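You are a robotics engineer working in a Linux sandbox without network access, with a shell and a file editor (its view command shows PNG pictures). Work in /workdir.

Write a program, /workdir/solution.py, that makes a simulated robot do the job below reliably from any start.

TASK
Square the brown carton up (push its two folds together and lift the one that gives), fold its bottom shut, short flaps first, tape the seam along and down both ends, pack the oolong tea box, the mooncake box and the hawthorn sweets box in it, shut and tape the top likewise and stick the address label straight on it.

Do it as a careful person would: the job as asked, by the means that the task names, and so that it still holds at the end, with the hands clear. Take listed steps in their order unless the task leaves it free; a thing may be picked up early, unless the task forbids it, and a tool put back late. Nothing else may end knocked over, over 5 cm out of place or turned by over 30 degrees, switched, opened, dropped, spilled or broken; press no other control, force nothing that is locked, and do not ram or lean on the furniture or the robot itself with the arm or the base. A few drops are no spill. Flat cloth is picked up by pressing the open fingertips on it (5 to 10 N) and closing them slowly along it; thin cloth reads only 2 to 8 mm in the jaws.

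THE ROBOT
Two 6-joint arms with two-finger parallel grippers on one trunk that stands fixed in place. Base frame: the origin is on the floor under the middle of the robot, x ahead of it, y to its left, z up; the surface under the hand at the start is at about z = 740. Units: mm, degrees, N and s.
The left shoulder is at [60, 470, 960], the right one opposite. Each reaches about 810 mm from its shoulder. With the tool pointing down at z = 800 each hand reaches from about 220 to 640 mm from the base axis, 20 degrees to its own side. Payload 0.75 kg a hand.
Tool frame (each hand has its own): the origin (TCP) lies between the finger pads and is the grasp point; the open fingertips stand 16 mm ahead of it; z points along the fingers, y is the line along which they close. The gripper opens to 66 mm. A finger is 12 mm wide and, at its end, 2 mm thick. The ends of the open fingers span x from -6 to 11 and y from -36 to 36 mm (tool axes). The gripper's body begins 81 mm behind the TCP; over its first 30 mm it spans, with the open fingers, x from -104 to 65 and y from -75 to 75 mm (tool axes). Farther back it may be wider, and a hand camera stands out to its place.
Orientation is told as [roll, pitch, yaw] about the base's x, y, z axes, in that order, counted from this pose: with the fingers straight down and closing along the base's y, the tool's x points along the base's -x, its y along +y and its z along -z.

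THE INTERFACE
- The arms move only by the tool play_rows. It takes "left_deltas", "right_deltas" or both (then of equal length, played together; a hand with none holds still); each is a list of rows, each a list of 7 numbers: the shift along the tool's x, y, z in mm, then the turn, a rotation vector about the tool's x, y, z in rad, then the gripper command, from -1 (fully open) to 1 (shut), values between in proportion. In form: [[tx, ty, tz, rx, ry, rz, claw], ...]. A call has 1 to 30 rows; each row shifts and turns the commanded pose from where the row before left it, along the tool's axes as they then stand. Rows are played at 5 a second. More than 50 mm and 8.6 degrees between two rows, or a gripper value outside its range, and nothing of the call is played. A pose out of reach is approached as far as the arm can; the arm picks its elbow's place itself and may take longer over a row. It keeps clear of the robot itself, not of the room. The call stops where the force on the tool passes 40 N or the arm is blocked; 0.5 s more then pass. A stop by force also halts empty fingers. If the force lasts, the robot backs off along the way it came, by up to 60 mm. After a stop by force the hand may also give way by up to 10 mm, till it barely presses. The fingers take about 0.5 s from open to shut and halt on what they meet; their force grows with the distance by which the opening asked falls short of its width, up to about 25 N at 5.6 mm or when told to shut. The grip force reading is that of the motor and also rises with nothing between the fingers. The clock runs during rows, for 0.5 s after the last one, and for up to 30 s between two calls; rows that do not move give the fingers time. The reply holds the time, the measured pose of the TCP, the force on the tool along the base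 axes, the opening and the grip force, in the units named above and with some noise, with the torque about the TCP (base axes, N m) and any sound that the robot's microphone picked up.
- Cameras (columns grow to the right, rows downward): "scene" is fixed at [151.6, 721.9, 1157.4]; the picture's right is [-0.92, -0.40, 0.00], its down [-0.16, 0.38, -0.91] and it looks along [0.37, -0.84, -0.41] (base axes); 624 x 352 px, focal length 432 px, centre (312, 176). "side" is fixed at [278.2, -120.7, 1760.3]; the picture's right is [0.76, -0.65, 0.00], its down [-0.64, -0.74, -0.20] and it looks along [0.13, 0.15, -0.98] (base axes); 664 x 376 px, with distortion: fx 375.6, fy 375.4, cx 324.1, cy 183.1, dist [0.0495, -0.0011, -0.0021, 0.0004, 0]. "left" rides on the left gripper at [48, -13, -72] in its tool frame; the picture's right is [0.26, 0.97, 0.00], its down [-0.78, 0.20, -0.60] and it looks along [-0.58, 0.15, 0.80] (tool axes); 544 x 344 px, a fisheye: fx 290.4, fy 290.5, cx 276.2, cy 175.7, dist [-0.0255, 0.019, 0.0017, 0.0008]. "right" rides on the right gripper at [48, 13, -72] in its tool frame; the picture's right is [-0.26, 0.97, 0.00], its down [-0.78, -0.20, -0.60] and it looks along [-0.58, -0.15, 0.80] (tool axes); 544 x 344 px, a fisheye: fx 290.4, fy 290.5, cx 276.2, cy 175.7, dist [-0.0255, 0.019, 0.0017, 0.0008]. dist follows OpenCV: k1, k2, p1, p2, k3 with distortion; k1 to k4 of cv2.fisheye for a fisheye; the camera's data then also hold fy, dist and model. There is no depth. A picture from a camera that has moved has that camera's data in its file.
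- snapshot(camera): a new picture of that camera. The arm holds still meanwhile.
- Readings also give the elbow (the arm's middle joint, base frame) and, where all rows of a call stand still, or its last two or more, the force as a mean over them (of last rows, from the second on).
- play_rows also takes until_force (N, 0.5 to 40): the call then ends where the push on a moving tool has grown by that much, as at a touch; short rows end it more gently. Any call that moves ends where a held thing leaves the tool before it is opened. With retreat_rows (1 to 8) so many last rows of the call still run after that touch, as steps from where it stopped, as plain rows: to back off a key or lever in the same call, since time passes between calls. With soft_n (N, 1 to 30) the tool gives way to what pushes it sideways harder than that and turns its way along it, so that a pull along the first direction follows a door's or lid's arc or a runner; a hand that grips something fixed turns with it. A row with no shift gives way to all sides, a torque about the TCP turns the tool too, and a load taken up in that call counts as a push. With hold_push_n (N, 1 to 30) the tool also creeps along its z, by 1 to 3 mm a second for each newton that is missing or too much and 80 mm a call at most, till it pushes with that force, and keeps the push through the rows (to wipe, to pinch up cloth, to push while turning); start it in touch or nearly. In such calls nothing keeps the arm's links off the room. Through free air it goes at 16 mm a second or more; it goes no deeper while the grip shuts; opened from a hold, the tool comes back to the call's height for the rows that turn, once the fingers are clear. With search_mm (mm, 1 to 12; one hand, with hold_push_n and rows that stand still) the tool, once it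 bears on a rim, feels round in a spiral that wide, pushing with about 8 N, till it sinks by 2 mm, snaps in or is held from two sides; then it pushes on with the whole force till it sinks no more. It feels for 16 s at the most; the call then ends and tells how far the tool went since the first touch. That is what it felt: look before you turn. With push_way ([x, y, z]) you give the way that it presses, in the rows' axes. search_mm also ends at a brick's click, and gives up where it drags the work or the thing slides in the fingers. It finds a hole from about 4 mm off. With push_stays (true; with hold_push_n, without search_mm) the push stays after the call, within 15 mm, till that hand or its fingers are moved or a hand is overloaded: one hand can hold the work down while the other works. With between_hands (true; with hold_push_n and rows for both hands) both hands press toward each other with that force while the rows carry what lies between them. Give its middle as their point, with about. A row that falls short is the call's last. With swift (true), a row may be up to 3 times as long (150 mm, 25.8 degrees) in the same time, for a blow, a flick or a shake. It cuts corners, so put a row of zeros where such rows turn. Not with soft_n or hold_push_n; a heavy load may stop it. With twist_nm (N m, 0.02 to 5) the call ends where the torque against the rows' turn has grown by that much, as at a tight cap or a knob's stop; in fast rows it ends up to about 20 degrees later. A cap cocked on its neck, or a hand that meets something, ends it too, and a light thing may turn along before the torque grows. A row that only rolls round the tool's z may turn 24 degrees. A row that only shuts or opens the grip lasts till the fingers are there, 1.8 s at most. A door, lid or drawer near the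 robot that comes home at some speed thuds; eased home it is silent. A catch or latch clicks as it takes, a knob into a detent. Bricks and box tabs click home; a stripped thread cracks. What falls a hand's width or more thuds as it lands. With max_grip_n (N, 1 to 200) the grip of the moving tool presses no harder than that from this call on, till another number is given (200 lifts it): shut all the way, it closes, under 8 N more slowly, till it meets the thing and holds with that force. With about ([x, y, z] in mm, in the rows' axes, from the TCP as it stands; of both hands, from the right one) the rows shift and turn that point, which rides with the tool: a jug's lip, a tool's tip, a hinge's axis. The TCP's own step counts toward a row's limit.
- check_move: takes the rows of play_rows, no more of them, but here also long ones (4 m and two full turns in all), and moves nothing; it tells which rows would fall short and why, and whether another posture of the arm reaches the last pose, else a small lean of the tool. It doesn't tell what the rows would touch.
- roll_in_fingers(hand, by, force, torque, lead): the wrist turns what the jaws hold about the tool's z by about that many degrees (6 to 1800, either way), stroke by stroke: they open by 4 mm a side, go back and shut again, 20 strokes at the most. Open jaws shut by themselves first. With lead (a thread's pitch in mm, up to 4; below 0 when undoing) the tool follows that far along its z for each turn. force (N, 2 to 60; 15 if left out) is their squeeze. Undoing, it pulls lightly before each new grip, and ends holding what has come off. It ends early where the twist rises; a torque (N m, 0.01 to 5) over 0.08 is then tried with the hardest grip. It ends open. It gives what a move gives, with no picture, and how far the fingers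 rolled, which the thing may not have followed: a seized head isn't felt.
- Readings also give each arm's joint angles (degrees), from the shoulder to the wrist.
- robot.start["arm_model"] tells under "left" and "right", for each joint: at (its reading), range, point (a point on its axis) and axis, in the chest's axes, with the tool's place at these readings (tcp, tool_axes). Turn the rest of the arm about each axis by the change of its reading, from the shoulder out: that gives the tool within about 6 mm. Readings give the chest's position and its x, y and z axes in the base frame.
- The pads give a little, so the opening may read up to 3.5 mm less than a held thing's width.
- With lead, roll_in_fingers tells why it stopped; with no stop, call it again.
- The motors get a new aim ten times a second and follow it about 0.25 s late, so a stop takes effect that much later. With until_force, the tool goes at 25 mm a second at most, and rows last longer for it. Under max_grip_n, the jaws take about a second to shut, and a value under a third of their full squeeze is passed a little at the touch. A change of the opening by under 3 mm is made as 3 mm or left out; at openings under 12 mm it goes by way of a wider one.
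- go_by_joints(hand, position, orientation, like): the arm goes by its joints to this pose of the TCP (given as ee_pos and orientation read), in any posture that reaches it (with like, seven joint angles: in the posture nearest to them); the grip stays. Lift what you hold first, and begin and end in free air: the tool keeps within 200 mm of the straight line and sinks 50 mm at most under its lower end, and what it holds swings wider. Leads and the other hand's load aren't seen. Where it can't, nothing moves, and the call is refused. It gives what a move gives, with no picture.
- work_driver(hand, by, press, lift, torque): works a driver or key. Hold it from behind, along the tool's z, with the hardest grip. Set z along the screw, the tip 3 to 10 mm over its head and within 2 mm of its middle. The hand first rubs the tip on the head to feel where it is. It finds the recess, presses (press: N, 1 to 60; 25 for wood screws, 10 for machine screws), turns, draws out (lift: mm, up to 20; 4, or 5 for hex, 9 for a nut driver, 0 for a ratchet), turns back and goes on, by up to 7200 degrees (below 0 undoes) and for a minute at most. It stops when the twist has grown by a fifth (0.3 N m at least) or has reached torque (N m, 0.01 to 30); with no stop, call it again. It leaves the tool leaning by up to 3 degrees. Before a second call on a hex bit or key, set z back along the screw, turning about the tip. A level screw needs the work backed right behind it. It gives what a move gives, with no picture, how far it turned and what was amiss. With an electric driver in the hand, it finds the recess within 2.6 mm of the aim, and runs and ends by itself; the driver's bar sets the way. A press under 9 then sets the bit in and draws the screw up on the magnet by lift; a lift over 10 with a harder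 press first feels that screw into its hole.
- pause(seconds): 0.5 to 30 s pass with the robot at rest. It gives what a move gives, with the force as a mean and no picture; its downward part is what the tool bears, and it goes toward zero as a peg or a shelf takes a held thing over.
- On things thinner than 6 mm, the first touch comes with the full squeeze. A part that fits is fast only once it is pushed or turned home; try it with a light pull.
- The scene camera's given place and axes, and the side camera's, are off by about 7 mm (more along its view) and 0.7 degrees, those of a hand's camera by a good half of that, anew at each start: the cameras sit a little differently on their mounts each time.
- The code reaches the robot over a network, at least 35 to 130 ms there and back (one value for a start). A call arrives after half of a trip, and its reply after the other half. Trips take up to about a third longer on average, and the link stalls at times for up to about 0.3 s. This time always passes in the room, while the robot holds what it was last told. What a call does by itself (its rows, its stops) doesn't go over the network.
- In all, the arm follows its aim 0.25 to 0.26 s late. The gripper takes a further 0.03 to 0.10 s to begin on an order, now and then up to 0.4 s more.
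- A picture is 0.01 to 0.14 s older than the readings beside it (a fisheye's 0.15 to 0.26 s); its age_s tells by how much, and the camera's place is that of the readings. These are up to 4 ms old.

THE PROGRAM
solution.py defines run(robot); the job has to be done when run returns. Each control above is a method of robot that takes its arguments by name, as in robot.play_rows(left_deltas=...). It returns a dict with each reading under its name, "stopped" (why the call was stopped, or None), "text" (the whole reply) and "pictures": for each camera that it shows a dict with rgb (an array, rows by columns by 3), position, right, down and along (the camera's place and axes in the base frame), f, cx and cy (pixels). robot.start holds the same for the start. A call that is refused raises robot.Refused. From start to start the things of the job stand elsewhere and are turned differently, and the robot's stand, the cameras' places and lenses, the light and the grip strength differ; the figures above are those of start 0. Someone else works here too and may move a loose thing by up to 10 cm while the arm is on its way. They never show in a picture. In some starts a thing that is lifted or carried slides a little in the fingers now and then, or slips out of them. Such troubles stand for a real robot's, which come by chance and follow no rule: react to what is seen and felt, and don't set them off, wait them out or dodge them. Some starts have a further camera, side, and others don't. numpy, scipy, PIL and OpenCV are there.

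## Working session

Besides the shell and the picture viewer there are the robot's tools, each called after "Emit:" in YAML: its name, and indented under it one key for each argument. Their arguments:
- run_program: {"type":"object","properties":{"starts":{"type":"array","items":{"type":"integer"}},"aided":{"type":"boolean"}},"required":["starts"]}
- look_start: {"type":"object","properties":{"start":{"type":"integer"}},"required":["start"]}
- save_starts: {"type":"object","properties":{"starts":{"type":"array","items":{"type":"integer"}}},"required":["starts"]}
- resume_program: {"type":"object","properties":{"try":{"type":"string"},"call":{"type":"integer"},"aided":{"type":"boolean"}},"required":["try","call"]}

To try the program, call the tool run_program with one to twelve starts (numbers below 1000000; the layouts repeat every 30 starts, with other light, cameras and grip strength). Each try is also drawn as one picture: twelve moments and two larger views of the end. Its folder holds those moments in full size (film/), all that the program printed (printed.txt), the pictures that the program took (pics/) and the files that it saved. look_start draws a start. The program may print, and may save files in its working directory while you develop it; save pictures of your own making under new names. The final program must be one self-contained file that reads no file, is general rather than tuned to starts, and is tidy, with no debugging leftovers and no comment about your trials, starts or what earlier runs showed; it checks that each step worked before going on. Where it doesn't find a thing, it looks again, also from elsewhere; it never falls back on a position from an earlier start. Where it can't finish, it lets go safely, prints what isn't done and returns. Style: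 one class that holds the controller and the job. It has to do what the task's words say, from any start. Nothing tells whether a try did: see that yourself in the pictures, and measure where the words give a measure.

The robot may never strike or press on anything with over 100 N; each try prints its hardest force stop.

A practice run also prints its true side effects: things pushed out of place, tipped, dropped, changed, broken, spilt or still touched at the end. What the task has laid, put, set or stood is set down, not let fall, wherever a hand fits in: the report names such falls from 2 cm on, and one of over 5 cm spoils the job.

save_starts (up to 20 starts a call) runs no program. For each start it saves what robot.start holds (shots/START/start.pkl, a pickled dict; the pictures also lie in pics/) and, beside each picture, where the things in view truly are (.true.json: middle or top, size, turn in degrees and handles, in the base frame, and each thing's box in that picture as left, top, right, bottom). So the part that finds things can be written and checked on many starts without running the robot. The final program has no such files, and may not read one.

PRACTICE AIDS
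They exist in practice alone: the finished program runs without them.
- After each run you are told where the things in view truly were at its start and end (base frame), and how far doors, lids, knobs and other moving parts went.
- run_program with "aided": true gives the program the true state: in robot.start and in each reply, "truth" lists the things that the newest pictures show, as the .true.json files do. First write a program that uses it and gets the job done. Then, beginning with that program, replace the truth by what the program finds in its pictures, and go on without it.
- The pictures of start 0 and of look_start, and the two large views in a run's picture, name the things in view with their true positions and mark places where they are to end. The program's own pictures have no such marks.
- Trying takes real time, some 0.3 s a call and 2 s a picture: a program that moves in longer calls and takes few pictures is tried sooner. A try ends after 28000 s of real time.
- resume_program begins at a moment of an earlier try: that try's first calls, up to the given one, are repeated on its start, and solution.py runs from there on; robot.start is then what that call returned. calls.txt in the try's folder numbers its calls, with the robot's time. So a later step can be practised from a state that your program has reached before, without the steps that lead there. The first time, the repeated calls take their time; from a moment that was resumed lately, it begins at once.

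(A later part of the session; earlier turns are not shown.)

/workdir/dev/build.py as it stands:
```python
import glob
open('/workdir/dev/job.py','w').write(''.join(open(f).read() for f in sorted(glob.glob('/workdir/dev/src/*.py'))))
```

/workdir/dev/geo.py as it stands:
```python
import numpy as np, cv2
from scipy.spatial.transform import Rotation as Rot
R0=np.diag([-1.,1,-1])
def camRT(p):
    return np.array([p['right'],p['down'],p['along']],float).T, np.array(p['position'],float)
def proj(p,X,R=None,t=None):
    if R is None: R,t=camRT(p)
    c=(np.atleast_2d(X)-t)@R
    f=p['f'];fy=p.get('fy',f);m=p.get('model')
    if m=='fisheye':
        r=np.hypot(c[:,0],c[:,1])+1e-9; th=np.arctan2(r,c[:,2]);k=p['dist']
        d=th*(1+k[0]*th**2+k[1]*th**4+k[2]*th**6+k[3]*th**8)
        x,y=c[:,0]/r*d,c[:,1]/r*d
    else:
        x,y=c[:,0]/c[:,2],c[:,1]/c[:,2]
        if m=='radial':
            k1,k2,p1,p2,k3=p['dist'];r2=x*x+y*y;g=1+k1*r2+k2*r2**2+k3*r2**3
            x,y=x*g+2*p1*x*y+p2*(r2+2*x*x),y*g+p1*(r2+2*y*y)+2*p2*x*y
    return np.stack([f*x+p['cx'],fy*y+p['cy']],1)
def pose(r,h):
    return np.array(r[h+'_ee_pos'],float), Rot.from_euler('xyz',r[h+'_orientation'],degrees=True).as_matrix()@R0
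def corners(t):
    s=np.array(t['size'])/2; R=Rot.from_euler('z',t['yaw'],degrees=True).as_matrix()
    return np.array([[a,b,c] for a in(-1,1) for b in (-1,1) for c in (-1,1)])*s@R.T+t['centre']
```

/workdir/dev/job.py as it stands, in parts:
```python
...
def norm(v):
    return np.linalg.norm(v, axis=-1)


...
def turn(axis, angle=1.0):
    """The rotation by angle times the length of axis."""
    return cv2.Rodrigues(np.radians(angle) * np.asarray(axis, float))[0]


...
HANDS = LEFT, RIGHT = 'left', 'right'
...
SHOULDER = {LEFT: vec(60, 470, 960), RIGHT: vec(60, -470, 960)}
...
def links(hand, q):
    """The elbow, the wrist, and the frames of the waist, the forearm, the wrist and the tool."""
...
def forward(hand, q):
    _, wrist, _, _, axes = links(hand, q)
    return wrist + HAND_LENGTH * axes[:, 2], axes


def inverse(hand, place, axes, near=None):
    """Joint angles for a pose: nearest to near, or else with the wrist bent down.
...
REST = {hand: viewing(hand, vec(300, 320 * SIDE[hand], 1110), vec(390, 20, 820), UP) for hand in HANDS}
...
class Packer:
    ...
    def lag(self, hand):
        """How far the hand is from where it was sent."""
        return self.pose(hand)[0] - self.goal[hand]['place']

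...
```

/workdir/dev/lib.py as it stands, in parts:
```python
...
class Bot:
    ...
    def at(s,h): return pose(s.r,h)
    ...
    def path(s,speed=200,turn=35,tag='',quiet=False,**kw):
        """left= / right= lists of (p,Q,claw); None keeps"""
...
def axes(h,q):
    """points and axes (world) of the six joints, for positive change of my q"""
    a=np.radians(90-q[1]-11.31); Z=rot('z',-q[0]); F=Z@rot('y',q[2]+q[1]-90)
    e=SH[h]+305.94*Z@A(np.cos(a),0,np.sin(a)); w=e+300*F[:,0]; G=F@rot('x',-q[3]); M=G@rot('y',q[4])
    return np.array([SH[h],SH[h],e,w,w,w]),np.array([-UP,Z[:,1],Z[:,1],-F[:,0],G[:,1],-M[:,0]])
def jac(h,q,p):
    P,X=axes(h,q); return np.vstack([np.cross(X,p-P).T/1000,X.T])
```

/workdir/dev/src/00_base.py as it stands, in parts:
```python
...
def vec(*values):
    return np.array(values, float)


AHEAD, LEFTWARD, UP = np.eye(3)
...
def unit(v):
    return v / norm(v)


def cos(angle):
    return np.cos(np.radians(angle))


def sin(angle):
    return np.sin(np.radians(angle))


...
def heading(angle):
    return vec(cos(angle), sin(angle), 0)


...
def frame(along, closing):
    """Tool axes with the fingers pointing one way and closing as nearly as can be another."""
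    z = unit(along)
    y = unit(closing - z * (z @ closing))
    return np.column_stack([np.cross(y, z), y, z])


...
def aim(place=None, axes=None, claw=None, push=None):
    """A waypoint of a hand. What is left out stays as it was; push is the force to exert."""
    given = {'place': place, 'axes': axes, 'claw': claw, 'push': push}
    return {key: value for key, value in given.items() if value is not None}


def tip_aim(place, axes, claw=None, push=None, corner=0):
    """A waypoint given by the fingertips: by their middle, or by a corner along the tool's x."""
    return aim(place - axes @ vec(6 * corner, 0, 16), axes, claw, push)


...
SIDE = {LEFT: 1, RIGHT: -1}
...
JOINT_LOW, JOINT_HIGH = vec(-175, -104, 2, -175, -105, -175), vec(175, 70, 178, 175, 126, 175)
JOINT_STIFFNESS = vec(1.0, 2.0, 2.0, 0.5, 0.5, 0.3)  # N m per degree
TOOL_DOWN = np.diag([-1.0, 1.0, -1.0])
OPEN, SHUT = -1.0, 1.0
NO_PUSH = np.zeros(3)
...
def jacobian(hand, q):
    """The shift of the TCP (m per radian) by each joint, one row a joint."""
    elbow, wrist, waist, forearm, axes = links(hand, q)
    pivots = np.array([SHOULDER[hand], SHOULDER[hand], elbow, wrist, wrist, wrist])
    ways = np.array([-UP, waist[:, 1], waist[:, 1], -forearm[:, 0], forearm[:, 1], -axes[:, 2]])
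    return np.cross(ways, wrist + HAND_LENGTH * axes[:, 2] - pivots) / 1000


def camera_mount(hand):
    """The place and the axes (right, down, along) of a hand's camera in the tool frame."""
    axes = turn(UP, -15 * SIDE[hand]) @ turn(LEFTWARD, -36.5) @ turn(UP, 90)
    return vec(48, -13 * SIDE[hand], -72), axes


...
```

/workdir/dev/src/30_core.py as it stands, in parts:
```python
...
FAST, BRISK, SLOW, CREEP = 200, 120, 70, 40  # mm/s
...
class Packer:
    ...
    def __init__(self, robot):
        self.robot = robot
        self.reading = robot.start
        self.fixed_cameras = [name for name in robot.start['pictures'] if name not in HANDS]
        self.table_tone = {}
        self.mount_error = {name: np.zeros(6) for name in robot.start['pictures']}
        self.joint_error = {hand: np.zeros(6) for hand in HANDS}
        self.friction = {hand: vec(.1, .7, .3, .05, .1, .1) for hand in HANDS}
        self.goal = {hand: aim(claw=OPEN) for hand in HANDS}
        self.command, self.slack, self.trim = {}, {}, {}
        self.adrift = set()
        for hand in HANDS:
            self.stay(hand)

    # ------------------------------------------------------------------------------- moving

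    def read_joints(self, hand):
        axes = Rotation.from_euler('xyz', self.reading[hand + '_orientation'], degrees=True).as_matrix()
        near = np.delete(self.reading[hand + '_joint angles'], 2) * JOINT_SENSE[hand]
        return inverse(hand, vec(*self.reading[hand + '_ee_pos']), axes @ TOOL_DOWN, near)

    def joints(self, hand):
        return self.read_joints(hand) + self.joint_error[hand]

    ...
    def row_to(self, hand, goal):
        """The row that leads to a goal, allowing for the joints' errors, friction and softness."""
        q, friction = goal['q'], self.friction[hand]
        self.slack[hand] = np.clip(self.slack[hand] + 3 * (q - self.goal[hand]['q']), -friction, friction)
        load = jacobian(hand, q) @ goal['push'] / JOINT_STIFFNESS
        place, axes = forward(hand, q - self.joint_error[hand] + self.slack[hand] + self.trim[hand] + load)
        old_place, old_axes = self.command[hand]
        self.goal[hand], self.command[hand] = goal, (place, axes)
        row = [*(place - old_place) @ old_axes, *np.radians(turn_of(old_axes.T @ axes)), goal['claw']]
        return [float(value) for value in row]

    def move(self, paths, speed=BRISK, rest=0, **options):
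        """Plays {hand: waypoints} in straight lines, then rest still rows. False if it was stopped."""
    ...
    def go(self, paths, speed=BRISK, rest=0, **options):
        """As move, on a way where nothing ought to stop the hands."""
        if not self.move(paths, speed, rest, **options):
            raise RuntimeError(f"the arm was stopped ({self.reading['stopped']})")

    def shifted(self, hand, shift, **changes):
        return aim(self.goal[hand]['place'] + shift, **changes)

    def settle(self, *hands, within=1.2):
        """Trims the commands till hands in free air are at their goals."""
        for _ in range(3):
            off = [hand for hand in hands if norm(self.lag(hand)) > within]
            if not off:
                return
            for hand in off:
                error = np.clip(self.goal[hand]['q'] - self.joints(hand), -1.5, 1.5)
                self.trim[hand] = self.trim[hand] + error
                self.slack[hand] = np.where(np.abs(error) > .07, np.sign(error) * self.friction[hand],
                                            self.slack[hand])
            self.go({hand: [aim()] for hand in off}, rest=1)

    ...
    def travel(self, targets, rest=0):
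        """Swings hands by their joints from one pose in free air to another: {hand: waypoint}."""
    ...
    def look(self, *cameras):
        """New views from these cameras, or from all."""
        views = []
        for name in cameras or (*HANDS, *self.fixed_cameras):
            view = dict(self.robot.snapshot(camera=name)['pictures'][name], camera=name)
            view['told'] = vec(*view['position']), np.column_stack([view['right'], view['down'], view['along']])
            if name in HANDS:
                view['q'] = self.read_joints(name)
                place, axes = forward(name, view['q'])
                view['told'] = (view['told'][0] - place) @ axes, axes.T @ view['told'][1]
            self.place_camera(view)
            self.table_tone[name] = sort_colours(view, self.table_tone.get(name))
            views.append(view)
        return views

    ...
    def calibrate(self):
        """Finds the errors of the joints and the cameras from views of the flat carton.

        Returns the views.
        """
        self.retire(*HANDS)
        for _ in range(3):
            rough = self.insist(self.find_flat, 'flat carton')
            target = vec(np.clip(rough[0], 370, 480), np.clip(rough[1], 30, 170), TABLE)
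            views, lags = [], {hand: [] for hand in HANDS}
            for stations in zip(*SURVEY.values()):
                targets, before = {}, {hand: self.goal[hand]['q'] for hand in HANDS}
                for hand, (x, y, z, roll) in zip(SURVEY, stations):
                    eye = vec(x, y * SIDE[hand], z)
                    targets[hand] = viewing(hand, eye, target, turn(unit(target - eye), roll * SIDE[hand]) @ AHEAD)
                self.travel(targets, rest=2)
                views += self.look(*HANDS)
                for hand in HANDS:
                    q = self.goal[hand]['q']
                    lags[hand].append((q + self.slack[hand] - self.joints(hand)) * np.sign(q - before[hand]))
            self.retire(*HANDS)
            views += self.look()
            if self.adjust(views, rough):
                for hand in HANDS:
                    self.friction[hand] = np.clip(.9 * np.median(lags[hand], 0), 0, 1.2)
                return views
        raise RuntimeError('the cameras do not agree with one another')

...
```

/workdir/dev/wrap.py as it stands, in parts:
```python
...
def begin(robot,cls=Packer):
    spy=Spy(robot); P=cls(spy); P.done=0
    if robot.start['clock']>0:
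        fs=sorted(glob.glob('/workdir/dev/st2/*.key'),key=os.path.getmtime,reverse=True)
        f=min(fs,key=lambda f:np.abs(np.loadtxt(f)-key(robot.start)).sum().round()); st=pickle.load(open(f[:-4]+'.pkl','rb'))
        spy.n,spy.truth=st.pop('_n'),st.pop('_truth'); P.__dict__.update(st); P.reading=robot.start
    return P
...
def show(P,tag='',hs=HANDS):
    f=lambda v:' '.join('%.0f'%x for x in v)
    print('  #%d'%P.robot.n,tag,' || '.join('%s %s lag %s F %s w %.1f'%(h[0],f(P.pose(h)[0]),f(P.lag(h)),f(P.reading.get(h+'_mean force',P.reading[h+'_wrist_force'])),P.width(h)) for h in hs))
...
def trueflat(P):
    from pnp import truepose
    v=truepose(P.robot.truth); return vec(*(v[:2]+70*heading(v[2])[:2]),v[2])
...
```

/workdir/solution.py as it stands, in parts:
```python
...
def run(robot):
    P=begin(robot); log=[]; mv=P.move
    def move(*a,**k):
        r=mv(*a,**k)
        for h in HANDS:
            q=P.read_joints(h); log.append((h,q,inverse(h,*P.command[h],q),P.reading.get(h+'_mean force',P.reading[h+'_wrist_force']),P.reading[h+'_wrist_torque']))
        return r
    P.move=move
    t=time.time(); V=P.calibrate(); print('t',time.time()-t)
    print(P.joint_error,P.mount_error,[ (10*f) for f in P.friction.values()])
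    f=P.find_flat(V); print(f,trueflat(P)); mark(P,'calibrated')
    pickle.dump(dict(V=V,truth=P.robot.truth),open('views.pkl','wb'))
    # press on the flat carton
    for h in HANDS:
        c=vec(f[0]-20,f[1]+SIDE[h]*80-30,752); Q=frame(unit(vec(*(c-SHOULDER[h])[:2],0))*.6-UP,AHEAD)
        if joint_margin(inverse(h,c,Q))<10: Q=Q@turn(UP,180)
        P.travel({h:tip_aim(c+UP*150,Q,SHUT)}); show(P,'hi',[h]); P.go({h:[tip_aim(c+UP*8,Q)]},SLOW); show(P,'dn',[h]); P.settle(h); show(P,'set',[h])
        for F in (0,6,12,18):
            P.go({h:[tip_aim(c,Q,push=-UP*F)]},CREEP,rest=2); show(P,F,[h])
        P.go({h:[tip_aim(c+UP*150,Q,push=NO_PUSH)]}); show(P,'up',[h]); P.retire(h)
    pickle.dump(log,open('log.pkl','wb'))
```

```bash
cd /workdir && sed -i 's/for F in (0,6,12,18)/for F in (0,4,8,12)/' solution.py && sed -i 's/^    # press on the flat carton/    import random; random.seed(1)\n    for i in range(16):\n        P.go({h:[aim(REST[h]["place"]+vec(random.uniform(-40,140),random.uniform(-60,60),random.uniform(-140,40)),turn(vec(*[random.uniform(-14,14) for k in range(3)]))@REST[h]["axes"])] for h in HANDS},rest=i%2*3)/' solution.py
```

```text
(no output)
```

Emit:
run_program:
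  starts: [7]
  aided: true

```text
start 7: the program ran to its end; ended at 118 s after 70 calls; force stops 0; side effects: none; picture: runs/045_start7/film.png
truly, at the start (base frame, mm): brown carton middle [420.0, 109.0, 742.0], turned -88.0 degrees; oolong tea box middle [336.0, -268.0, 760.0], turned 60.0 degrees; brown carton inside top [375.0, 107.0, 813.0], turned -88.0 degrees; mooncake box middle [459.0, -354.0, 758.0], turned 76.0 degrees; hawthorn sweets box middle [320.0, -436.0, 756.0], turned -87.0 degrees; address label middle [651.0, -282.0, 815.0], turned -79.0 degrees; brown carton left bottom flap middle [336.0, 135.0, 748.0], turned to 0.0 degrees (shut 90.0, open 0.0); brown carton front bottom flap middle [334.0, 105.0, 742.0], turned to 0.0 degrees (shut 90.0, open 0.0); brown carton left wall middle [419.0, 139.0, 748.0], turned to 2.0 degrees (shut 90.0, open 0.0); brown carton back bottom flap middle [339.0, -35.0, 751.0], turned to 0.0 degrees (shut 90.0, open 0.0); brown carton back wall middle [426.0, -31.0, 751.0], turned to 178.0 degrees (shut 90.0, open 0.0); brown carton right bottom flap middle [345.0, -65.0, 744.0], turned to -0.0 degrees (shut 90.0, open 0.0); brown carton left top flap middle [501.0, 142.0, 748.0], turned to 0.0 degrees (shut 90.0, open 0.0); brown carton front top flap middle [506.0, 112.0, 742.0], turned to 0.0 degrees (shut 90.0, open 0.0); brown carton right wall middle [427.0, -62.0, 744.0], turned to 2.0 degrees (shut 90.0, open 0.0); brown carton back top flap middle [512.0, -28.0, 751.0], turned to 0.0 degrees (shut 90.0, open 0.0)
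truly, at the end (base frame, mm): brown carton middle [408.0, 106.0, 742.0], turned -90.0 degrees; oolong tea box middle [336.0, -268.0, 760.0], turned 60.0 degrees; brown carton inside top [363.0, 106.0, 813.0], turned -90.0 degrees; mooncake box middle [459.0, -354.0, 758.0], turned 76.0 degrees; hawthorn sweets box middle [320.0, -436.0, 756.0], turned -87.0 degrees; address label middle [651.0, -282.0, 815.0], turned -79.0 degrees; brown carton left bottom flap middle [325.0, 136.0, 748.0], turned to 0.0 degrees (shut 90.0, open 0.0); red tape gun middle [436.0, 356.0, 769.0], turned 12.0 degrees; brown carton left wall middle [408.0, 136.0, 748.0], turned to 2.0 degrees (shut 90.0, open 0.0); brown carton front bottom flap middle [321.0, 106.0, 742.0], turned to 0.0 degrees (shut 90.0, open 0.0); brown carton right bottom flap middle [326.0, -64.0, 744.0], turned to 0.0 degrees (shut 90.0, open 0.0); brown carton right wall middle [408.0, -64.0, 744.0], turned to 2.0 degrees (shut 90.0, open 0.0); brown carton back bottom flap middle [322.0, -34.0, 751.0], turned to 0.0 degrees (shut 90.0, open 0.0); brown carton left top flap middle [490.0, 137.0, 748.0], turned to 0.0 degrees (shut 90.0, open 0.0); brown carton back wall middle [408.0, -34.0, 751.0], turned to 178.0 degrees (shut 90.0, open 0.0); brown carton front top flap middle [494.0, 107.0, 742.0], turned to 0.0 degrees (shut 90.0, open 0.0)
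truly, parts that move: brown carton left bottom flap turns from 90 (shut) to 0 (open) degrees: 0 at the start, 0 to 0 on the way, 0 at the end; brown carton front bottom flap turns from 90 (shut) to 0 (open) degrees: 0 at the start, 0 to 0 on the way, 0 at the end; brown carton left wall turns from 90 (shut) to 0 (open) degrees: 2 at the start, 2 to 2 on the way, 2 at the end; brown carton back bottom flap turns from 90 (shut) to 0 (open) degrees: 0 at the start, 0 to 0 on the way, 0 at the end; brown carton back wall turns from 90 (shut) to 0 (open) degrees: 178 at the start, 178 to 178 on the way, 178 at the end; brown carton right bottom flap turns from 90 (shut) to 0 (open) degrees: -0 at the start, -0 to -0 on the way, 0 at the end; brown carton left top flap turns from 90 (shut) to 0 (open) degrees: 0 at the start, 0 to 0 on the way, 0 at the end; brown carton front top flap turns from 90 (shut) to 0 (open) degrees: 0 at the start, 0 to 0 on the way, 0 at the end
t 32.758769035339355
{'left': array([-0.1,  0.7, -0.7,  1.2,  0.3, -0.5]), 'right': array([-0.2,  0.5, -0.5,  1. ,  0.8, -0.5])} {'scene': array([-0.7, -0.8, -0. ,  3.5, -1.2, -9.1]), 'right': array([ 0. , -0.2,  0. ,  2.8,  0.7,  2.4]), 'left': array([ 0.1,  0.4,  0.1,  2.2, -3.7, -1.9]), 'side': array([-0.4,  0.1, -0.6, -1.6, -1.3,  2.8])} [array([1.4, 9.7, 2.2, 3.5, 2.2, 2.4]), array([2.4, 4.2, 2.9, 3.7, 3.3, 1.4])]
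[421.5  36.5 -87.7] [422.8  38.6 -87.6]
== call 32 t=42 calibrated
  #49 hi l 395 95 901 lag -0 2 -14 F 3 -4 -1 w 0.0
  #50 dn l 392 95 766 lag -4 3 -8 F -1 2 6 w 0.0
  #53 set l 397 92 775 lag 1 -1 1 F 1 -1 -2 w 0.0
  #54 0 l 396 91 766 lag 0 -2 0 F -2 3 3 w 0.0
  #55 4 l 396 91 766 lag 0 -2 0 F 0 2 9 w 0.0
  #56 8 l 396 91 766 lag 0 -2 -0 F 3 -2 16 w 0.0
  #57 12 l 396 91 766 lag 0 -2 -0 F 6 -4 24 w 0.0
  #58 up l 394 89 914 lag -2 -3 -2 F 1 0 -3 w 0.0
  #60 hi r 395 -81 908 lag -1 -1 -8 F 0 0 2 w 0.0
  #61 dn r 393 -81 767 lag -3 -1 -7 F -1 -1 2 w 0.0
  #64 set r 397 -82 772 lag 1 -2 -1 F -0 -0 -3 w 0.0
  #65 0 r 400 -78 775 lag 3 2 10 F -3 -3 2 w 0.0
  #66 4 r 398 -80 768 lag 2 -0 2 F 0 1 1 w 0.0
  #67 8 r 396 -83 763 lag 0 -4 -3 F 2 3 8 w 0.0
  #68 12 r 396 -85 763 lag -0 -5 -3 F 6 7 16 w 0.0
  #69 up r 395 -85 909 lag -1 -5 -7 F -0 -1 -2 w 0.0
```

```bash
cd /workdir && cat > dev/t.py <<'E'
import sys; sys.path.insert(0,'/workdir/dev')
from wrap import *
import lib
np.set_printoptions(precision=2,suppress=True)
L=pickle.load(open('runs/045_start7/log.pkl','rb'))
for h in HANDS:
    D=[x for x in L if x[0]==h]; q=np.array([x[1] for x in D]); qc=np.array([x[2] for x in D]); E=qc-q
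    T=np.array([lib.jac(h,x[1],forward(h,x[1])[0]).T@np.r_[x[3],x[4]] for x in D])
    print(h)
    for j in range(6):
        Aa=np.c_[-E[:,j],np.ones(len(E))]; c=np.linalg.lstsq(Aa,T[:,j],rcond=None)[0]; dq=np.r_[0,np.diff(qc[:,j])]; n=24
        print(' j',j,'K %.2f b %.2f res %.2f'%(*c,(Aa@c-T[:,j]).std()),'up %.2f+-%.2f dn %.2f+-%.2f'%(E[:n][dq[:n]>2,j].mean(),E[:n][dq[:n]>2,j].std(),E[:n][dq[:n]<-2,j].mean(),E[:n][dq[:n]<-2,j].std()))
    for j in (1,2): print(np.array([np.r_[0,np.diff(qc[:,j])],E[:,j],T[:,j]])[:,:24].round(1))
E
python3 dev/t.py
```

```text
left
 j 0 K 0.30 b -0.11 res 0.35 up 0.14+-0.30 dn -0.25+-0.26
 j 1 K 1.89 b -2.12 res 1.64 up -0.14+-0.29 dn -1.46+-0.35
 j 2 K 2.77 b -1.25 res 1.20 up 0.08+-0.41 dn -0.81+-0.37
 j 3 K -0.07 b 0.01 res 0.11 up 0.52+-0.20 dn -0.03+-0.31
 j 4 K 0.98 b -0.23 res 0.72 up 0.18+-0.29 dn -0.33+-0.19
 j 5 K 0.00 b -0.00 res 0.03 up 0.22+-0.44 dn -0.48+-0.35
[[  0.   -9.3  60.1 -32.8 -19.2  58.2 -50.3  -6.7  -8.5  29.7 -15.3  17.2   1.9 -27.7  -4.9  10.3   8.5  -9.  -10.6  14.8 -15.8  34.5 -26.3  34.4]
 [ -1.6  -1.1  -0.3  -2.2  -1.1   0.   -2.   -1.5  -1.5  -0.1  -1.5  -0.4   0.1  -1.1  -1.1   0.3   0.   -1.7  -1.5   0.2  -1.2  -0.3  -1.5  -0.7]
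 [ -0.2  -0.1   0.2   0.    0.2   0.2   0.6   0.7  -0.    0.4   0.1   0.3  -0.3  -0.1   0.5  -0.5   0.4   0.   -0.1  -0.5   0.4   0.4   1.    0.8]]
[[  0.   14.7 -51.6  32.7  34.3 -77.5  84.1 -37.3  10.2 -20.6  34.8 -41.8   6.5  15.5  -5.5   8.4  -7.2   5.5  10.7   2.8   0.  -29.6   3.3 -35.7]
 [  0.2  -0.3  -0.7   0.1   0.1  -1.4   0.4  -0.8   0.5  -0.9   0.5  -0.6   0.1  -0.4  -1.2  -0.1  -1.1   0.4   0.2   0.5  -0.6  -0.5  -1.   -0. ]
 [ -1.3  -1.4   1.3  -1.3  -1.    1.3  -0.5   0.7  -1.    1.5  -1.4   1.4  -0.6  -1.3   0.8  -0.5   1.5  -1.3  -1.4  -0.5   0.    1.5   1.    1.8]]
right
 j 0 K -0.04 b -0.11 res 0.34 up 0.25+-0.27 dn -0.30+-0.24
 j 1 K 0.85 b -0.82 res 1.61 up -0.06+-0.19 dn -1.71+-0.31
 j 2 K 2.39 b -0.78 res 1.13 up 0.15+-0.42 dn -0.87+-0.28
 j 3 K 0.03 b 0.02 res 0.14 up 0.17+-0.33 dn -0.53+-0.33
 j 4 K 0.60 b 0.10 res 0.87 up 0.36+-0.24 dn -0.25+-0.38
 j 5 K 0.01 b -0.00 res 0.02 up 0.28+-0.55 dn -0.33+-0.48
[[  0.   -6.4  69.7 -51.3   4.6  40.  -52.5  -4.1  29.1   1.1 -33.3   3.6  21.2 -10.6   6.4  10.3 -21.7  -2.2  11.9  -7.4 -18.   12.4   2.5  17.3]
 [ -1.4  -1.1  -0.5  -1.9  -0.2  -0.3  -1.6  -1.6   0.1   0.3  -1.6   0.2  -0.1  -1.9   0.2   0.   -2.2  -1.9   0.   -1.9  -1.3   0.   -0.1  -0.1]
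 [ -0.1  -0.    0.5  -0.2  -0.7   0.4   0.5   0.8   0.3  -0.2  -0.    0.2   0.3   0.9   0.5   0.3  -0.4   0.9  -1.   -0.   -0.1   0.4   0.3   0.6]]
[[  0.    9.7 -68.2  46.2  30.7 -73.1  85.8 -31.7 -11.9   4.5  31.4 -19.8  -2.6  -4.5 -14.5 -10.8  33.   -8.4  14.4   8.4  15.4 -21.7 -15.4 -18.5]
 [ -0.2  -0.4  -0.6  -0.1   0.4  -0.8   0.3  -0.6  -1.2  -0.6   0.1  -1.2  -0.5  -0.9  -1.5  -0.8   0.8  -0.5   0.    0.3   0.7  -1.   -0.8  -0.9]
 [ -1.5  -1.3   1.7  -1.6  -0.8   1.6  -0.8   0.7   1.5   0.4  -1.3   1.4   1.7   0.7   1.7   1.6  -2.    0.8  -1.1  -1.4  -1.4   1.6   1.4   1.9]]
```

```bash
cd /workdir && cat > dev/t.py <<'E'
import sys; sys.path.insert(0,'/workdir/dev')
from wrap import *
import lib
np.set_printoptions(precision=2,suppress=True)
L=pickle.load(open('runs/045_start7/log.pkl','rb'))
def grav(h,q):
    P,X=lib.axes(h,q); e,w,_,_,Q=links(h,q); pts=[((SHOULDER[h]+e)/2,.8,1),((e+w)/2,.9,2),(w+Q[:,2]*70,.9,5)]
    return np.array([sum(-m*9.81*np.cross(X[j],c-P[j])[2]/1000 for c,m,k in pts if k>=j) for j in range(6)])
for h in HANDS:
    D=[x for x in L if x[0]==h][:24]; q=np.array([x[1] for x in D]); qc=np.array([x[2] for x in D]); dq=np.diff(qc,axis=0); q,qc=q[1:],qc[1:]; ok=np.abs(dq)>2
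    G=np.array([grav(h,x) for x in q]); print(h,'grav',G.mean(0),G.std(0))
    for rigid in (0,1):
        def res(v):
            c=qc
            if rigid:
                c=[]
                for x in qc: p,Q=forward(h,x); R=turn(v[12:15]); c.append(inverse(h,R@(p-REST[h]['place'])+REST[h]['place']+v[15:18],R@Q,x))
            return np.r_[((c-q-v[:6]*np.sign(dq)+v[6:12]*G)*ok).ravel(),v*1e-2]
        f=least_squares(res,np.zeros(18)); r=f.fun[:-18].reshape(-1,6)
        print('  fr',f.x[:6],'sag',f.x[6:12],'rigid',f.x[12:],'res',r.std(0))
    print(r.T.round(1))
E
python3 dev/t.py
```

```text
left grav [ 0.    4.63  3.88 -0.19  0.06 -0.  ] [0.   1.82 0.33 0.13 0.17 0.  ]
  fr [0.21 0.88 0.44 0.23 0.26 0.34] sag [0.   0.17 0.1  1.12 0.24 0.  ] rigid [0. 0. 0. 0. 0. 0.] res [0.27 0.26 0.37 0.24 0.23 0.4 ]
  fr [0.2  0.91 0.45 0.26 0.26 0.34] sag [0.   0.18 0.13 0.85 0.12 0.  ] rigid [ 0.01 -0.15  0.01  0.06 -0.16  1.02] res [0.26 0.27 0.37 0.23 0.23 0.39]
[[-0.2 -0.1  0.   0.2  0.1  0.2  0.1 -0.2  0.2  0.   0.1 -0.3 -0.4 -0.5  0.3  0.6  0.  -0.1 -0.1  0.4 -0.3  0.3 -0. ]
 [ 0.2  0.1 -0.3  0.3  0.6 -0.7 -0.  -0.2  0.   0.  -0.3  0.   0.4  0.3 -0.  -0.1 -0.1 -0.2 -0.1  0.1 -0.1  0.1 -0.3]
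 [-0.3  0.1  0.  -0.  -0.6  0.2  0.   0.4 -0.1  0.4  0.2  0.  -0.5 -0.3 -0.1 -0.2  0.3  0.2  0.4 -0.   0.3 -1.   0.7]
 [-0.2 -0.  -0.2  0.  -0.  -0.1 -0.1  0.1  0.   0.3  0.2  0.1  0.3  0.2 -0.1 -0.7 -0.2 -0.   0.4 -0.2  0.2 -0.2 -0.2]
 [ 0.2 -0.   0.3 -0.1  0.3 -0.1  0.  -0.   0.2 -0.2  0.   0.   0.   0.4 -0.1  0.  -0.4  0.  -0.5 -0.2 -0.   0.1 -0.5]
 [-0.  -0.2  0.2 -0.4  0.3  0.8  0.  -0.4 -0.  -0.3  0.1 -0.  -0.4 -0.5  0.3  1.   0.1 -0.  -0.6  0.3 -0.6  0.3 -0.1]]
right grav [0.   4.94 3.88 0.22 0.07 0.  ] [0.   1.79 0.27 0.12 0.15 0.  ]
  fr [0.28 1.01 0.5  0.29 0.32 0.31] sag [ 0.    0.18  0.09  0.8  -0.07  0.  ] rigid [0. 0. 0. 0. 0. 0.] res [0.25 0.21 0.34 0.33 0.28 0.51]
  fr [0.24 0.97 0.51 0.23 0.32 0.28] sag [ 0.    0.13  0.13  0.96 -0.47  0.  ] rigid [-0.03  0.21 -0.    0.75  0.3  -0.62] res [0.25 0.2  0.34 0.31 0.29 0.49]
[[ 0.   0.   0.1 -0.2  0.  -0.1  0.5  0.  -0.1 -0.3  0.1  0.1  0.2  0.   0.2 -0.5  0.  -0.  -0.2  0.6  0.2 -0.1 -0.5]
 [ 0.4  0.1 -0.1 -0.4  0.2 -0.1  0.1  0.2  0.   0.1 -0.1 -0.1 -0.1  0.2  0.2 -0.4 -0.2 -0.1 -0.1  0.2 -0.2 -0.2  0. ]
 [-0.5  0.2 -0.3  0.2 -0.   0.1  0.3 -0.3 -0.8 -0.1 -0.3  0.4  0.  -0.6  0.   0.6  0.4 -0.1  0.2  0.6 -0.1  0.1  0. ]
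 [ 0.4 -0.1  0.  -0.4 -0.1  0.3 -0.5 -0.2  0.1  0.4  0.1 -0.1 -0.4  0.   0.   0.6 -0.1  0.   0.2 -0.8 -0.  -0.1  0.2]
 [ 0.3 -0.   0.4 -0.   0.1  0.1  0.1  0.9  0.   0.1  0.3  0.1  0.   0.6  0.2 -0.6 -0.1  0.1  0.  -0.1  0.  -0.1 -0.3]
 [-0.2 -0.1 -0.   0.4  0.2 -0.4  0.8  0.5 -0.2 -0.5 -0.2  0.2  0.3 -0.2  0.2 -1.  -0.4 -0.7 -0.6  1.2  0.1 -0.1 -0.6]]
```

```bash
cd /workdir && cat > dev/t.py <<'E'
import sys; sys.path.insert(0,'/workdir/dev')
from wrap import *
import lib
np.set_printoptions(precision=2,suppress=True)
L=pickle.load(open('runs/045_start7/log.pkl','rb'))
for h in HANDS:
    D=[x for x in L if x[0]==h][24:]
    for x in D:
        if np.linalg.norm(x[3])>6: print(h,'E',x[2]-x[1],'T',lib.jac(h,x[1],forward(h,x[1])[0]).T@np.r_[x[3],x[4]],np.array(x[3]))
# residual against size of move
for h in HANDS:
    D=[x for x in L if x[0]==h][:24]; q=np.array([x[1] for x in D]); qc=np.array([x[2] for x in D]); dq=np.diff(qc,axis=0); E=(qc-q)[1:]
    for j in (0,5): o=np.argsort(dq[:,j]); print(np.array([dq[o,j].round(),E[o,j].round(1),o]))
E
python3 dev/t.py
```

```text
left E [-0.06  0.27 -0.25 -0.02 -0.41  0.18] T [-0.25 -2.59 -0.86 -0.04 -0.15 -0.02] [-0.9  1.7  6.2]
left E [ 0.2   0.58  0.13 -1.9   0.48  2.2 ] T [-0.83 -4.3  -2.   -0.09 -0.71 -0.05] [0.22 2.29 9.05]
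left E [ 0.14  1.56  0.73 -0.91  1.28  1.29] T [-0.53 -8.6  -5.92 -0.05 -2.31 -0.01] [ 2.84 -1.75 15.52]
left E [0.1  2.58 1.39 0.03 1.81 0.3 ] T [ -0.7  -13.61  -9.95  -0.2   -3.87  -0.14] [ 5.78 -4.27 23.89]
right E [ 0.05  0.2   0.85 -0.56  0.64  0.72] T [ 0.05 -5.22 -4.1   0.01 -1.71  0.01] [2.38 2.55 8.37]
right E [-0.08  1.32  1.27  1.08  1.33 -1.14] T [ -0.11 -10.49  -9.     0.01  -3.69   0.04] [ 6.32  7.47 16.08]
[[-29.  -28.  -24.  -16.  -13.  -13.  -11.   -9.   -9.   -9.   -7.   -4.   -2.   -2.    4.    9.    9.   11.   15.   18.   21.   44.   48. ]
 [ -0.5  -0.   -0.1  -0.3   0.1  -0.2  -0.5  -0.4  -0.3  -0.2   0.1  -0.9  -0.1  -0.1  -0.1   0.8  -0.2   0.   -0.3   0.3   0.3   0.2   0.2]
 [  0.    5.    3.   22.   14.   10.    7.   17.    1.    9.   19.   13.    4.   16.   11.   15.   20.   18.   12.    8.   21.    2.    6. ]]
[[-117.   -72.   -44.   -34.   -22.   -21.   -14.   -13.   -10.    -9.     1.     5.     7.    10.    18.    20.    20.    24.    31.    36.    53.    62.    66. ]
 [  -0.4   -0.5   -0.8   -0.5   -0.4   -0.5   -0.8    0.3   -1.    -0.2   -0.4   -0.2   -0.4    0.5    1.2    0.3   -0.2   -0.4    0.5    0.2    0.4    0.6    0.1]
 [   6.     0.     9.    22.    16.    17.     7.     5.    13.    14.    11.    12.    20.    19.    15.    10.     3.    18.    21.     8.     2.     4.     1. ]]
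[[-55.  -38.  -20.  -20.  -16.  -14.  -14.  -11.   -8.   -6.   -4.   -2.    3.    6.    6.    9.   15.   15.   17.   21.   25.   37.   53. ]
 [  0.2  -0.3  -0.6  -0.2  -0.2  -0.8  -0.5  -0.4  -0.1  -0.2  -0.2   0.1   0.2   0.2  -0.    0.3  -0.3   0.9   0.3   0.1   0.4   0.4   0.3]
 [  6.    2.    9.    1.   20.   15.   18.   21.   11.   12.   16.    7.   13.   17.    3.   10.   22.   19.    4.    8.   14.    0.    5. ]]
[[-62.  -61.  -49.  -39.  -30.  -29.  -24.  -20.  -18.  -13.   -5.   -3.    2.    2.    6.   13.   26.   27.   36.   36.   43.   50.  110. ]
 [  0.4   0.1  -0.4  -0.6  -0.2  -0.8  -0.2  -0.1  -1.   -1.2   0.2  -0.1  -0.3  -0.1   0.1   0.1   0.2  -0.3   0.6   0.3   1.6   0.1   1. ]
 [  3.    4.    2.   21.   20.    9.    1.   12.   18.   15.    7.   11.   17.   16.   13.   10.    8.   22.   14.    0.   19.    5.    6. ]]
```

```bash
cd /workdir && python3 - <<'E'
import re
s=open('dev/src/30_core.py').read()
s=s.replace("        self.friction = {hand: vec(.1, .7, .3, .05, .1, .1) for hand in HANDS}\n","")
s=s.replace("""        q, friction = goal['q'], self.friction[hand]
        self.slack[hand] = np.clip(self.slack[hand] + 3 * (q - self.goal[hand]['q']), -friction, friction)
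        load = jacobian(hand, q) @ goal['push'] / JOINT_STIFFNESS
""","""        q = goal['q']
        self.slack[hand] = np.clip(self.slack[hand] + 3 * (q - self.goal[hand]['q']), -JOINT_FRICTION, JOINT_FRICTION)
        load = jacobian(hand, q) @ goal['push'] / JOINT_STIFFNESS - sag(hand, q)
""")
s=s.replace("""np.sign(error) * self.friction[hand],
                                            self.slack[hand])""","np.sign(error) * JOINT_FRICTION, self.slack[hand])")
s=s.replace("            views, lags = [], {hand: [] for hand in HANDS}\n","            views = []\n")
s=s.replace("                targets, before = {}, {hand: self.goal[hand]['q'] for hand in HANDS}\n","                targets = {}\n")
s=s.replace("""                for hand in HANDS:
                    q = self.goal[hand]['q']
                    lags[hand].append((q + self.slack[hand] - self.joints(hand)) * np.sign(q - before[hand]))
""","")
s=s.replace("""                for hand in HANDS:
                    self.friction[hand] = np.clip(.9 * np.median(lags[hand], 0), 0, 1.2)
""","")
open('dev/src/30_core.py','w').write(s)
s=open('dev/src/00_base.py').read()
s=s.replace("JOINT_STIFFNESS = vec(1.0, 2.0, 2.0, 0.5, 0.5, 0.3)  # N m per degree\n","JOINT_STIFFNESS = vec(2.5, 4.6, 5.0, 1.5, 2.5, 1.0)  # N m per degree\nJOINT_FRICTION = vec(.18, .85, .42, .2, .25, .28)  # degrees by which a joint trails its command\n")
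s=s.replace('''def camera_mount(hand):''','''def sag(hand, q):
    """The degrees by which the arm's own weight bends its joints."""
    elbow, wrist = links(hand, q)[:2]
    outward = heading(-q[0])
    return vec(0, (elbow + 2 * wrist - 3 * SHOULDER[hand]) @ outward / 1150, (wrist - elbow) @ outward / 750, 0, 0, 0)


def camera_mount(hand):''')
open('dev/src/00_base.py','w').write(s)
E
python3 dev/build.py; cat > dev/t.py <<'E'
import sys; sys.path.insert(0,'/workdir/dev')
from wrap import *
np.set_printoptions(precision=2,suppress=True)
L=pickle.load(open('runs/045_start7/log.pkl','rb'))
for h in HANDS:
    D=[x for x in L if x[0]==h][:24]; q=np.array([x[1] for x in D]); qc=np.array([x[2] for x in D]); dq=np.diff(qc,axis=0); E=(qc-q)[1:]
    R=E-JOINT_FRICTION*np.sign(dq)+np.array([sag(h,x) for x in q[1:]]); print(R.mean(0),R.std(0))
E
python3 dev/t.py
cat > solution.py <<'E'
import sys; sys.path.insert(0,'/workdir/dev')
from wrap import *
def run(robot):
    P=begin(robot); log=[]
    def rec(tag):
        for h in HANDS:
            q=P.read_joints(h); log.append((h,q,inverse(h,*P.command[h],q),P.reading.get(h+'_mean force',P.reading[h+'_wrist_force']),P.reading[h+'_wrist_torque'],tag))
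    def Q(h,c,t=25): 
        u=unit(vec(*(c-SHOULDER[h])[:2],0)); return frame(u*sin(t)-UP*cos(t),np.cross(UP,u))
    c={LEFT:vec(330,260,740),RIGHT:vec(450,-200,740)}
    P.travel({h:tip_aim(c[h]+UP*150,Q(h,c[h]),SHUT) for h in HANDS}); show(P,'hi')
    P.go({h:[aim(),tip_aim(c[h]+UP*8,Q(h,c[h]))] for h in HANDS},SLOW); show(P,'dn')
    for F in ((0,0,-5),(0,0,-10),(0,0,-20),(8,0,-20),(-8,0,-20),(0,8,-20),(0,-8,-20),(0,0,-20),(0,0,-10)):
        P.go({h:[tip_aim(c[h],Q(h,c[h]),push=vec(*F))] for h in HANDS},CREEP,rest=2); show(P,F); rec(F)
    P.go({h:[P.shifted(h,UP*100,push=NO_PUSH)] for h in HANDS})
    pickle.dump(log,open('log.pkl','wb'))
    f=vec(422,38,752); at=lambda h,f,a:f+heading(a)*SIDE[h]*100
    QQ={h:Q(h,at(h,f,90)) for h in HANDS}
    P.go({h:[tip_aim(at(h,f,90)+UP*60,QQ[h]),tip_aim(at(h,f,90)+UP*5,QQ[h])] for h in HANDS},SLOW)
    P.go({h:[tip_aim(at(h,f,90),QQ[h],push=-UP*7)] for h in HANDS},CREEP); show(P,'on')
    for g,a in ((vec(-40,0,0),90),(vec(-40,60,0),90),(vec(-40,60,0),105),(vec(-40,60,0),120)):
        P.go({h:[tip_aim(at(h,f+g,a),QQ[h])] for h in HANDS},SLOW); show(P,a); print(trueflat(P))
    P.go({h:[P.shifted(h,UP*100,push=NO_PUSH)] for h in HANDS}); print(trueflat(P))
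E
```

```text
[-0.05 -0.18 -0.01  0.24 -0.05 -0.14] [0.27 0.27 0.4  0.27 0.27 0.41]
[-0.01 -0.25  0.01 -0.18  0.09 -0.03] [0.27 0.24 0.35 0.36 0.3  0.51]
```

Emit:
resume_program:
  try: "045_start7"
  call: 32
  aided: true

```text
start 7: the program crashed; ended at 50 s after 4 calls; force stops 1, the hardest at 40 N; side effects: none; picture: runs/046_start7/film.png
truly, at the start (base frame, mm): brown carton middle [420.0, 109.0, 742.0], turned -88.0 degrees; oolong tea box middle [336.0, -268.0, 760.0], turned 60.0 degrees; brown carton inside top [375.0, 107.0, 813.0], turned -88.0 degrees; mooncake box middle [459.0, -354.0, 758.0], turned 76.0 degrees; hawthorn sweets box middle [320.0, -436.0, 756.0], turned -87.0 degrees; address label middle [651.0, -282.0, 815.0], turned -79.0 degrees; brown carton left bottom flap middle [336.0, 135.0, 748.0], turned to 0.0 degrees (shut 90.0, open 0.0); brown carton front bottom flap middle [334.0, 105.0, 742.0], turned to 0.0 degrees (shut 90.0, open 0.0); brown carton left wall middle [419.0, 139.0, 748.0], turned to 2.0 degrees (shut 90.0, open 0.0); brown carton back bottom flap middle [339.0, -35.0, 751.0], turned to 0.0 degrees (shut 90.0, open 0.0); brown carton back wall middle [426.0, -31.0, 751.0], turned to 178.0 degrees (shut 90.0, open 0.0); brown carton right bottom flap middle [345.0, -65.0, 744.0], turned to -0.0 degrees (shut 90.0, open 0.0); brown carton left top flap middle [501.0, 142.0, 748.0], turned to 0.0 degrees (shut 90.0, open 0.0); brown carton front top flap middle [506.0, 112.0, 742.0], turned to 0.0 degrees (shut 90.0, open 0.0); brown carton right wall middle [427.0, -62.0, 744.0], turned to 2.0 degrees (shut 90.0, open 0.0); brown carton back top flap middle [512.0, -28.0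, 751.0], turned to 0.0 degrees (shut 90.0, open 0.0)
truly, at the end (base frame, mm): brown carton middle [420.0, 109.0, 742.0], turned -88.0 degrees; oolong tea box middle [336.0, -268.0, 760.0], turned 60.0 degrees; brown carton inside top [375.0, 107.0, 813.0], turned -88.0 degrees; mooncake box middle [459.0, -354.0, 758.0], turned 76.0 degrees; hawthorn sweets box middle [320.0, -436.0, 756.0], turned -87.0 degrees; address label middle [651.0, -282.0, 815.0], turned -79.0 degrees; brown carton left bottom flap middle [336.0, 135.0, 748.0], turned to 0.0 degrees (shut 90.0, open 0.0); brown carton right wall middle [427.0, -62.0, 744.0], turned to 2.0 degrees (shut 90.0, open 0.0); brown carton left wall middle [419.0, 139.0, 748.0], turned to 2.0 degrees (shut 90.0, open 0.0); brown carton front bottom flap middle [334.0, 105.0, 742.0], turned to 0.0 degrees (shut 90.0, open 0.0); brown carton right bottom flap middle [345.0, -65.0, 744.0], turned to -0.0 degrees (shut 90.0, open 0.0); red tape gun middle [438.0, 355.0, 769.0], turned 7.0 degrees; brown carton back wall middle [426.0, -31.0, 751.0], turned to 178.0 degrees (shut 90.0, open 0.0); brown carton back top flap middle [512.0, -28.0, 751.0], turned to 0.0 degrees (shut 90.0, open 0.0); brown carton back bottom flap middle [339.0, -35.0, 751.0], turned to 0.0 degrees (shut 90.0, open 0.0); brown carton left top flap middle [501.0, 142.0, 748.0], turned to 0.0 degrees (shut 90.0, open 0.0)
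truly, parts that move: brown carton left bottom flap turns from 90 (shut) to 0 (open) degrees: 0 at the start, 0 to 0 on the way, 0 at the end; brown carton front bottom flap turns from 90 (shut) to 0 (open) degrees: 0 at the start, 0 to 0 on the way, 0 at the end; brown carton left wall turns from 90 (shut) to 0 (open) degrees: 2 at the start, 2 to 2 on the way, 2 at the end; brown carton back bottom flap turns from 90 (shut) to 0 (open) degrees: 0 at the start, 0 to 0 on the way, 0 at the end; brown carton back wall turns from 90 (shut) to 0 (open) degrees: 178 at the start, 178 to 178 on the way, 178 at the end; brown carton right bottom flap turns from 90 (shut) to 0 (open) degrees: -0 at the start, -0 to -0 on the way, -0 at the end; brown carton left top flap turns from 90 (shut) to 0 (open) degrees: 0 at the start, 0 to 0 on the way, 0 at the end; brown carton front top flap turns from 90 (shut) to 0 (open) degrees: 0 at the start, 0 to 0 on the way, 0 at the end
  #33 hi l 322 264 903 lag -2 0 -2 F 1 1 2 w 0.0 || r 443 -203 903 lag -1 1 -2 F -3 -3 0 w 0.0
  #34 dn l 320 264 762 lag -4 -0 -0 F -1 0 3 w 0.0 || r 442 -203 761 lag -2 0 -1 F -2 -1 2 w 0.0
  #35 (0, 0, -5) l 320 265 756 lag -5 1 2 F -16 12 31 w 0.0 || r 443 -203 757 lag -1 1 3 F -11 -7 20 w 0.0
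   !!#36 ['stopped in row 1 (left hand): the force on the tool passed its limit at 40 N (the readings are from after the stop); the commanded pose is now the measured one']
Traceback (most recent call last):
  File "solution.py", line 14, in run
    P.go({h:[tip_aim(c[h],Q(h,c[h]),push=vec(*F))] for h in HANDS},CREEP,rest=2); show(P,F); rec(F)
    ~~~~^^^^^^^^^^^^^^^^^^^^^^^^^^^^^^^^^^^^^^^^^^^^^^^^^^^^^^^^^^^^^^^^^^^^^^^^
  File "/workdir/dev/job.py", line 488, in go
    raise RuntimeError(f"the arm was stopped ({self.reading['stopped']})")
RuntimeError: the arm was stopped (stopped in row 1 (left hand): the force on the tool passed its limit at 40 N (the readings are from after the stop); the commanded pose is now the measured one)
```

```bash
cd /workdir && cat > solution.py <<'E'
import sys; sys.path.insert(0,'/workdir/dev')
from wrap import *
import lib
np.set_printoptions(precision=2)
def run(robot):
    P=begin(robot); log=[]
    def rec(tag):
        for h in HANDS:
            q=P.read_joints(h); F=P.reading.get(h+'_mean force',P.reading[h+'_wrist_force']); T=P.reading[h+'_wrist_torque']
            log.append((h,q,inverse(h,*P.command[h],q),F,T,tag,P.lag(h)))
        pickle.dump(log,open('log.pkl','wb'))
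    def Q(h,c,t=25): 
        u=unit(vec(*(c-SHOULDER[h])[:2],0)); return frame(u*sin(t)-UP*cos(t),np.cross(UP,u))
    c={LEFT:vec(500,250,740),RIGHT:vec(450,-200,740)}
    P.travel({h:tip_aim(c[h]+UP*150,Q(h,c[h]),SHUT) for h in HANDS}); rec('hi')
    for z in (20,12,8,6,4,2,0):
        P.go({h:[tip_aim(c[h]+UP*z,Q(h,c[h]))] for h in HANDS},SLOW,rest=2); rec(z)
    for F in ((0,0,-3),(0,0,-6),(3,0,-6),(-3,0,-6),(0,3,-6),(0,-3,-6),(0,0,-6),(0,0,-3),(0,0,0),(0,0,3),(0,0,6),(0,0,9)):
        if not P.move({h:[tip_aim(c[h],Q(h,c[h]),push=vec(*F))] for h in HANDS},CREEP,rest=2): break
        rec(F)
    P.go({h:[P.shifted(h,UP*100,push=NO_PUSH)] for h in HANDS})
    f=vec(422,38,755); at=lambda h,f,a:f+heading(a)*SIDE[h]*100
    QQ={h:Q(h,at(h,f,90)) for h in HANDS}
    P.go({h:[tip_aim(at(h,f,90)+UP*60,QQ[h]),tip_aim(at(h,f,90)+UP*5,QQ[h])] for h in HANDS},SLOW)
    P.go({h:[tip_aim(at(h,f,90),QQ[h],push=-UP*4)] for h in HANDS},CREEP); show(P,'on')
    for g,a in ((vec(-40,0,0),90),(vec(-40,60,0),90),(vec(-40,60,0),105),(vec(-40,60,0),120)):
        P.go({h:[tip_aim(at(h,f+g,a),QQ[h])] for h in HANDS},SLOW); show(P,a); print(trueflat(P))
    P.go({h:[P.shifted(h,UP*100,push=NO_PUSH)] for h in HANDS}); print(trueflat(P))
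E
cat > dev/t.py <<'E'
import sys; sys.path.insert(0,'/workdir/dev')
from wrap import *
import lib
L=pickle.load(open(sys.argv[1]+'/log.pkl','rb')); f=lambda v,p=2:' '.join('%*.*f'%(p+4,p,x) for x in v)
for h in HANDS:
    print(h,L[6+(h==RIGHT)][1])
    for x in L:
        if x[0]==h: print('%-12s'%str(x[5]),'E',f((x[2]-x[1])[:5]),'| T',f((lib.jac(h,x[1],forward(h,x[1])[0]).T@np.r_[x[3],x[4]])[:5],1),'| F',f(x[3],0),'| lag',f(x[6],1))
E
```

```text
(no output)
```

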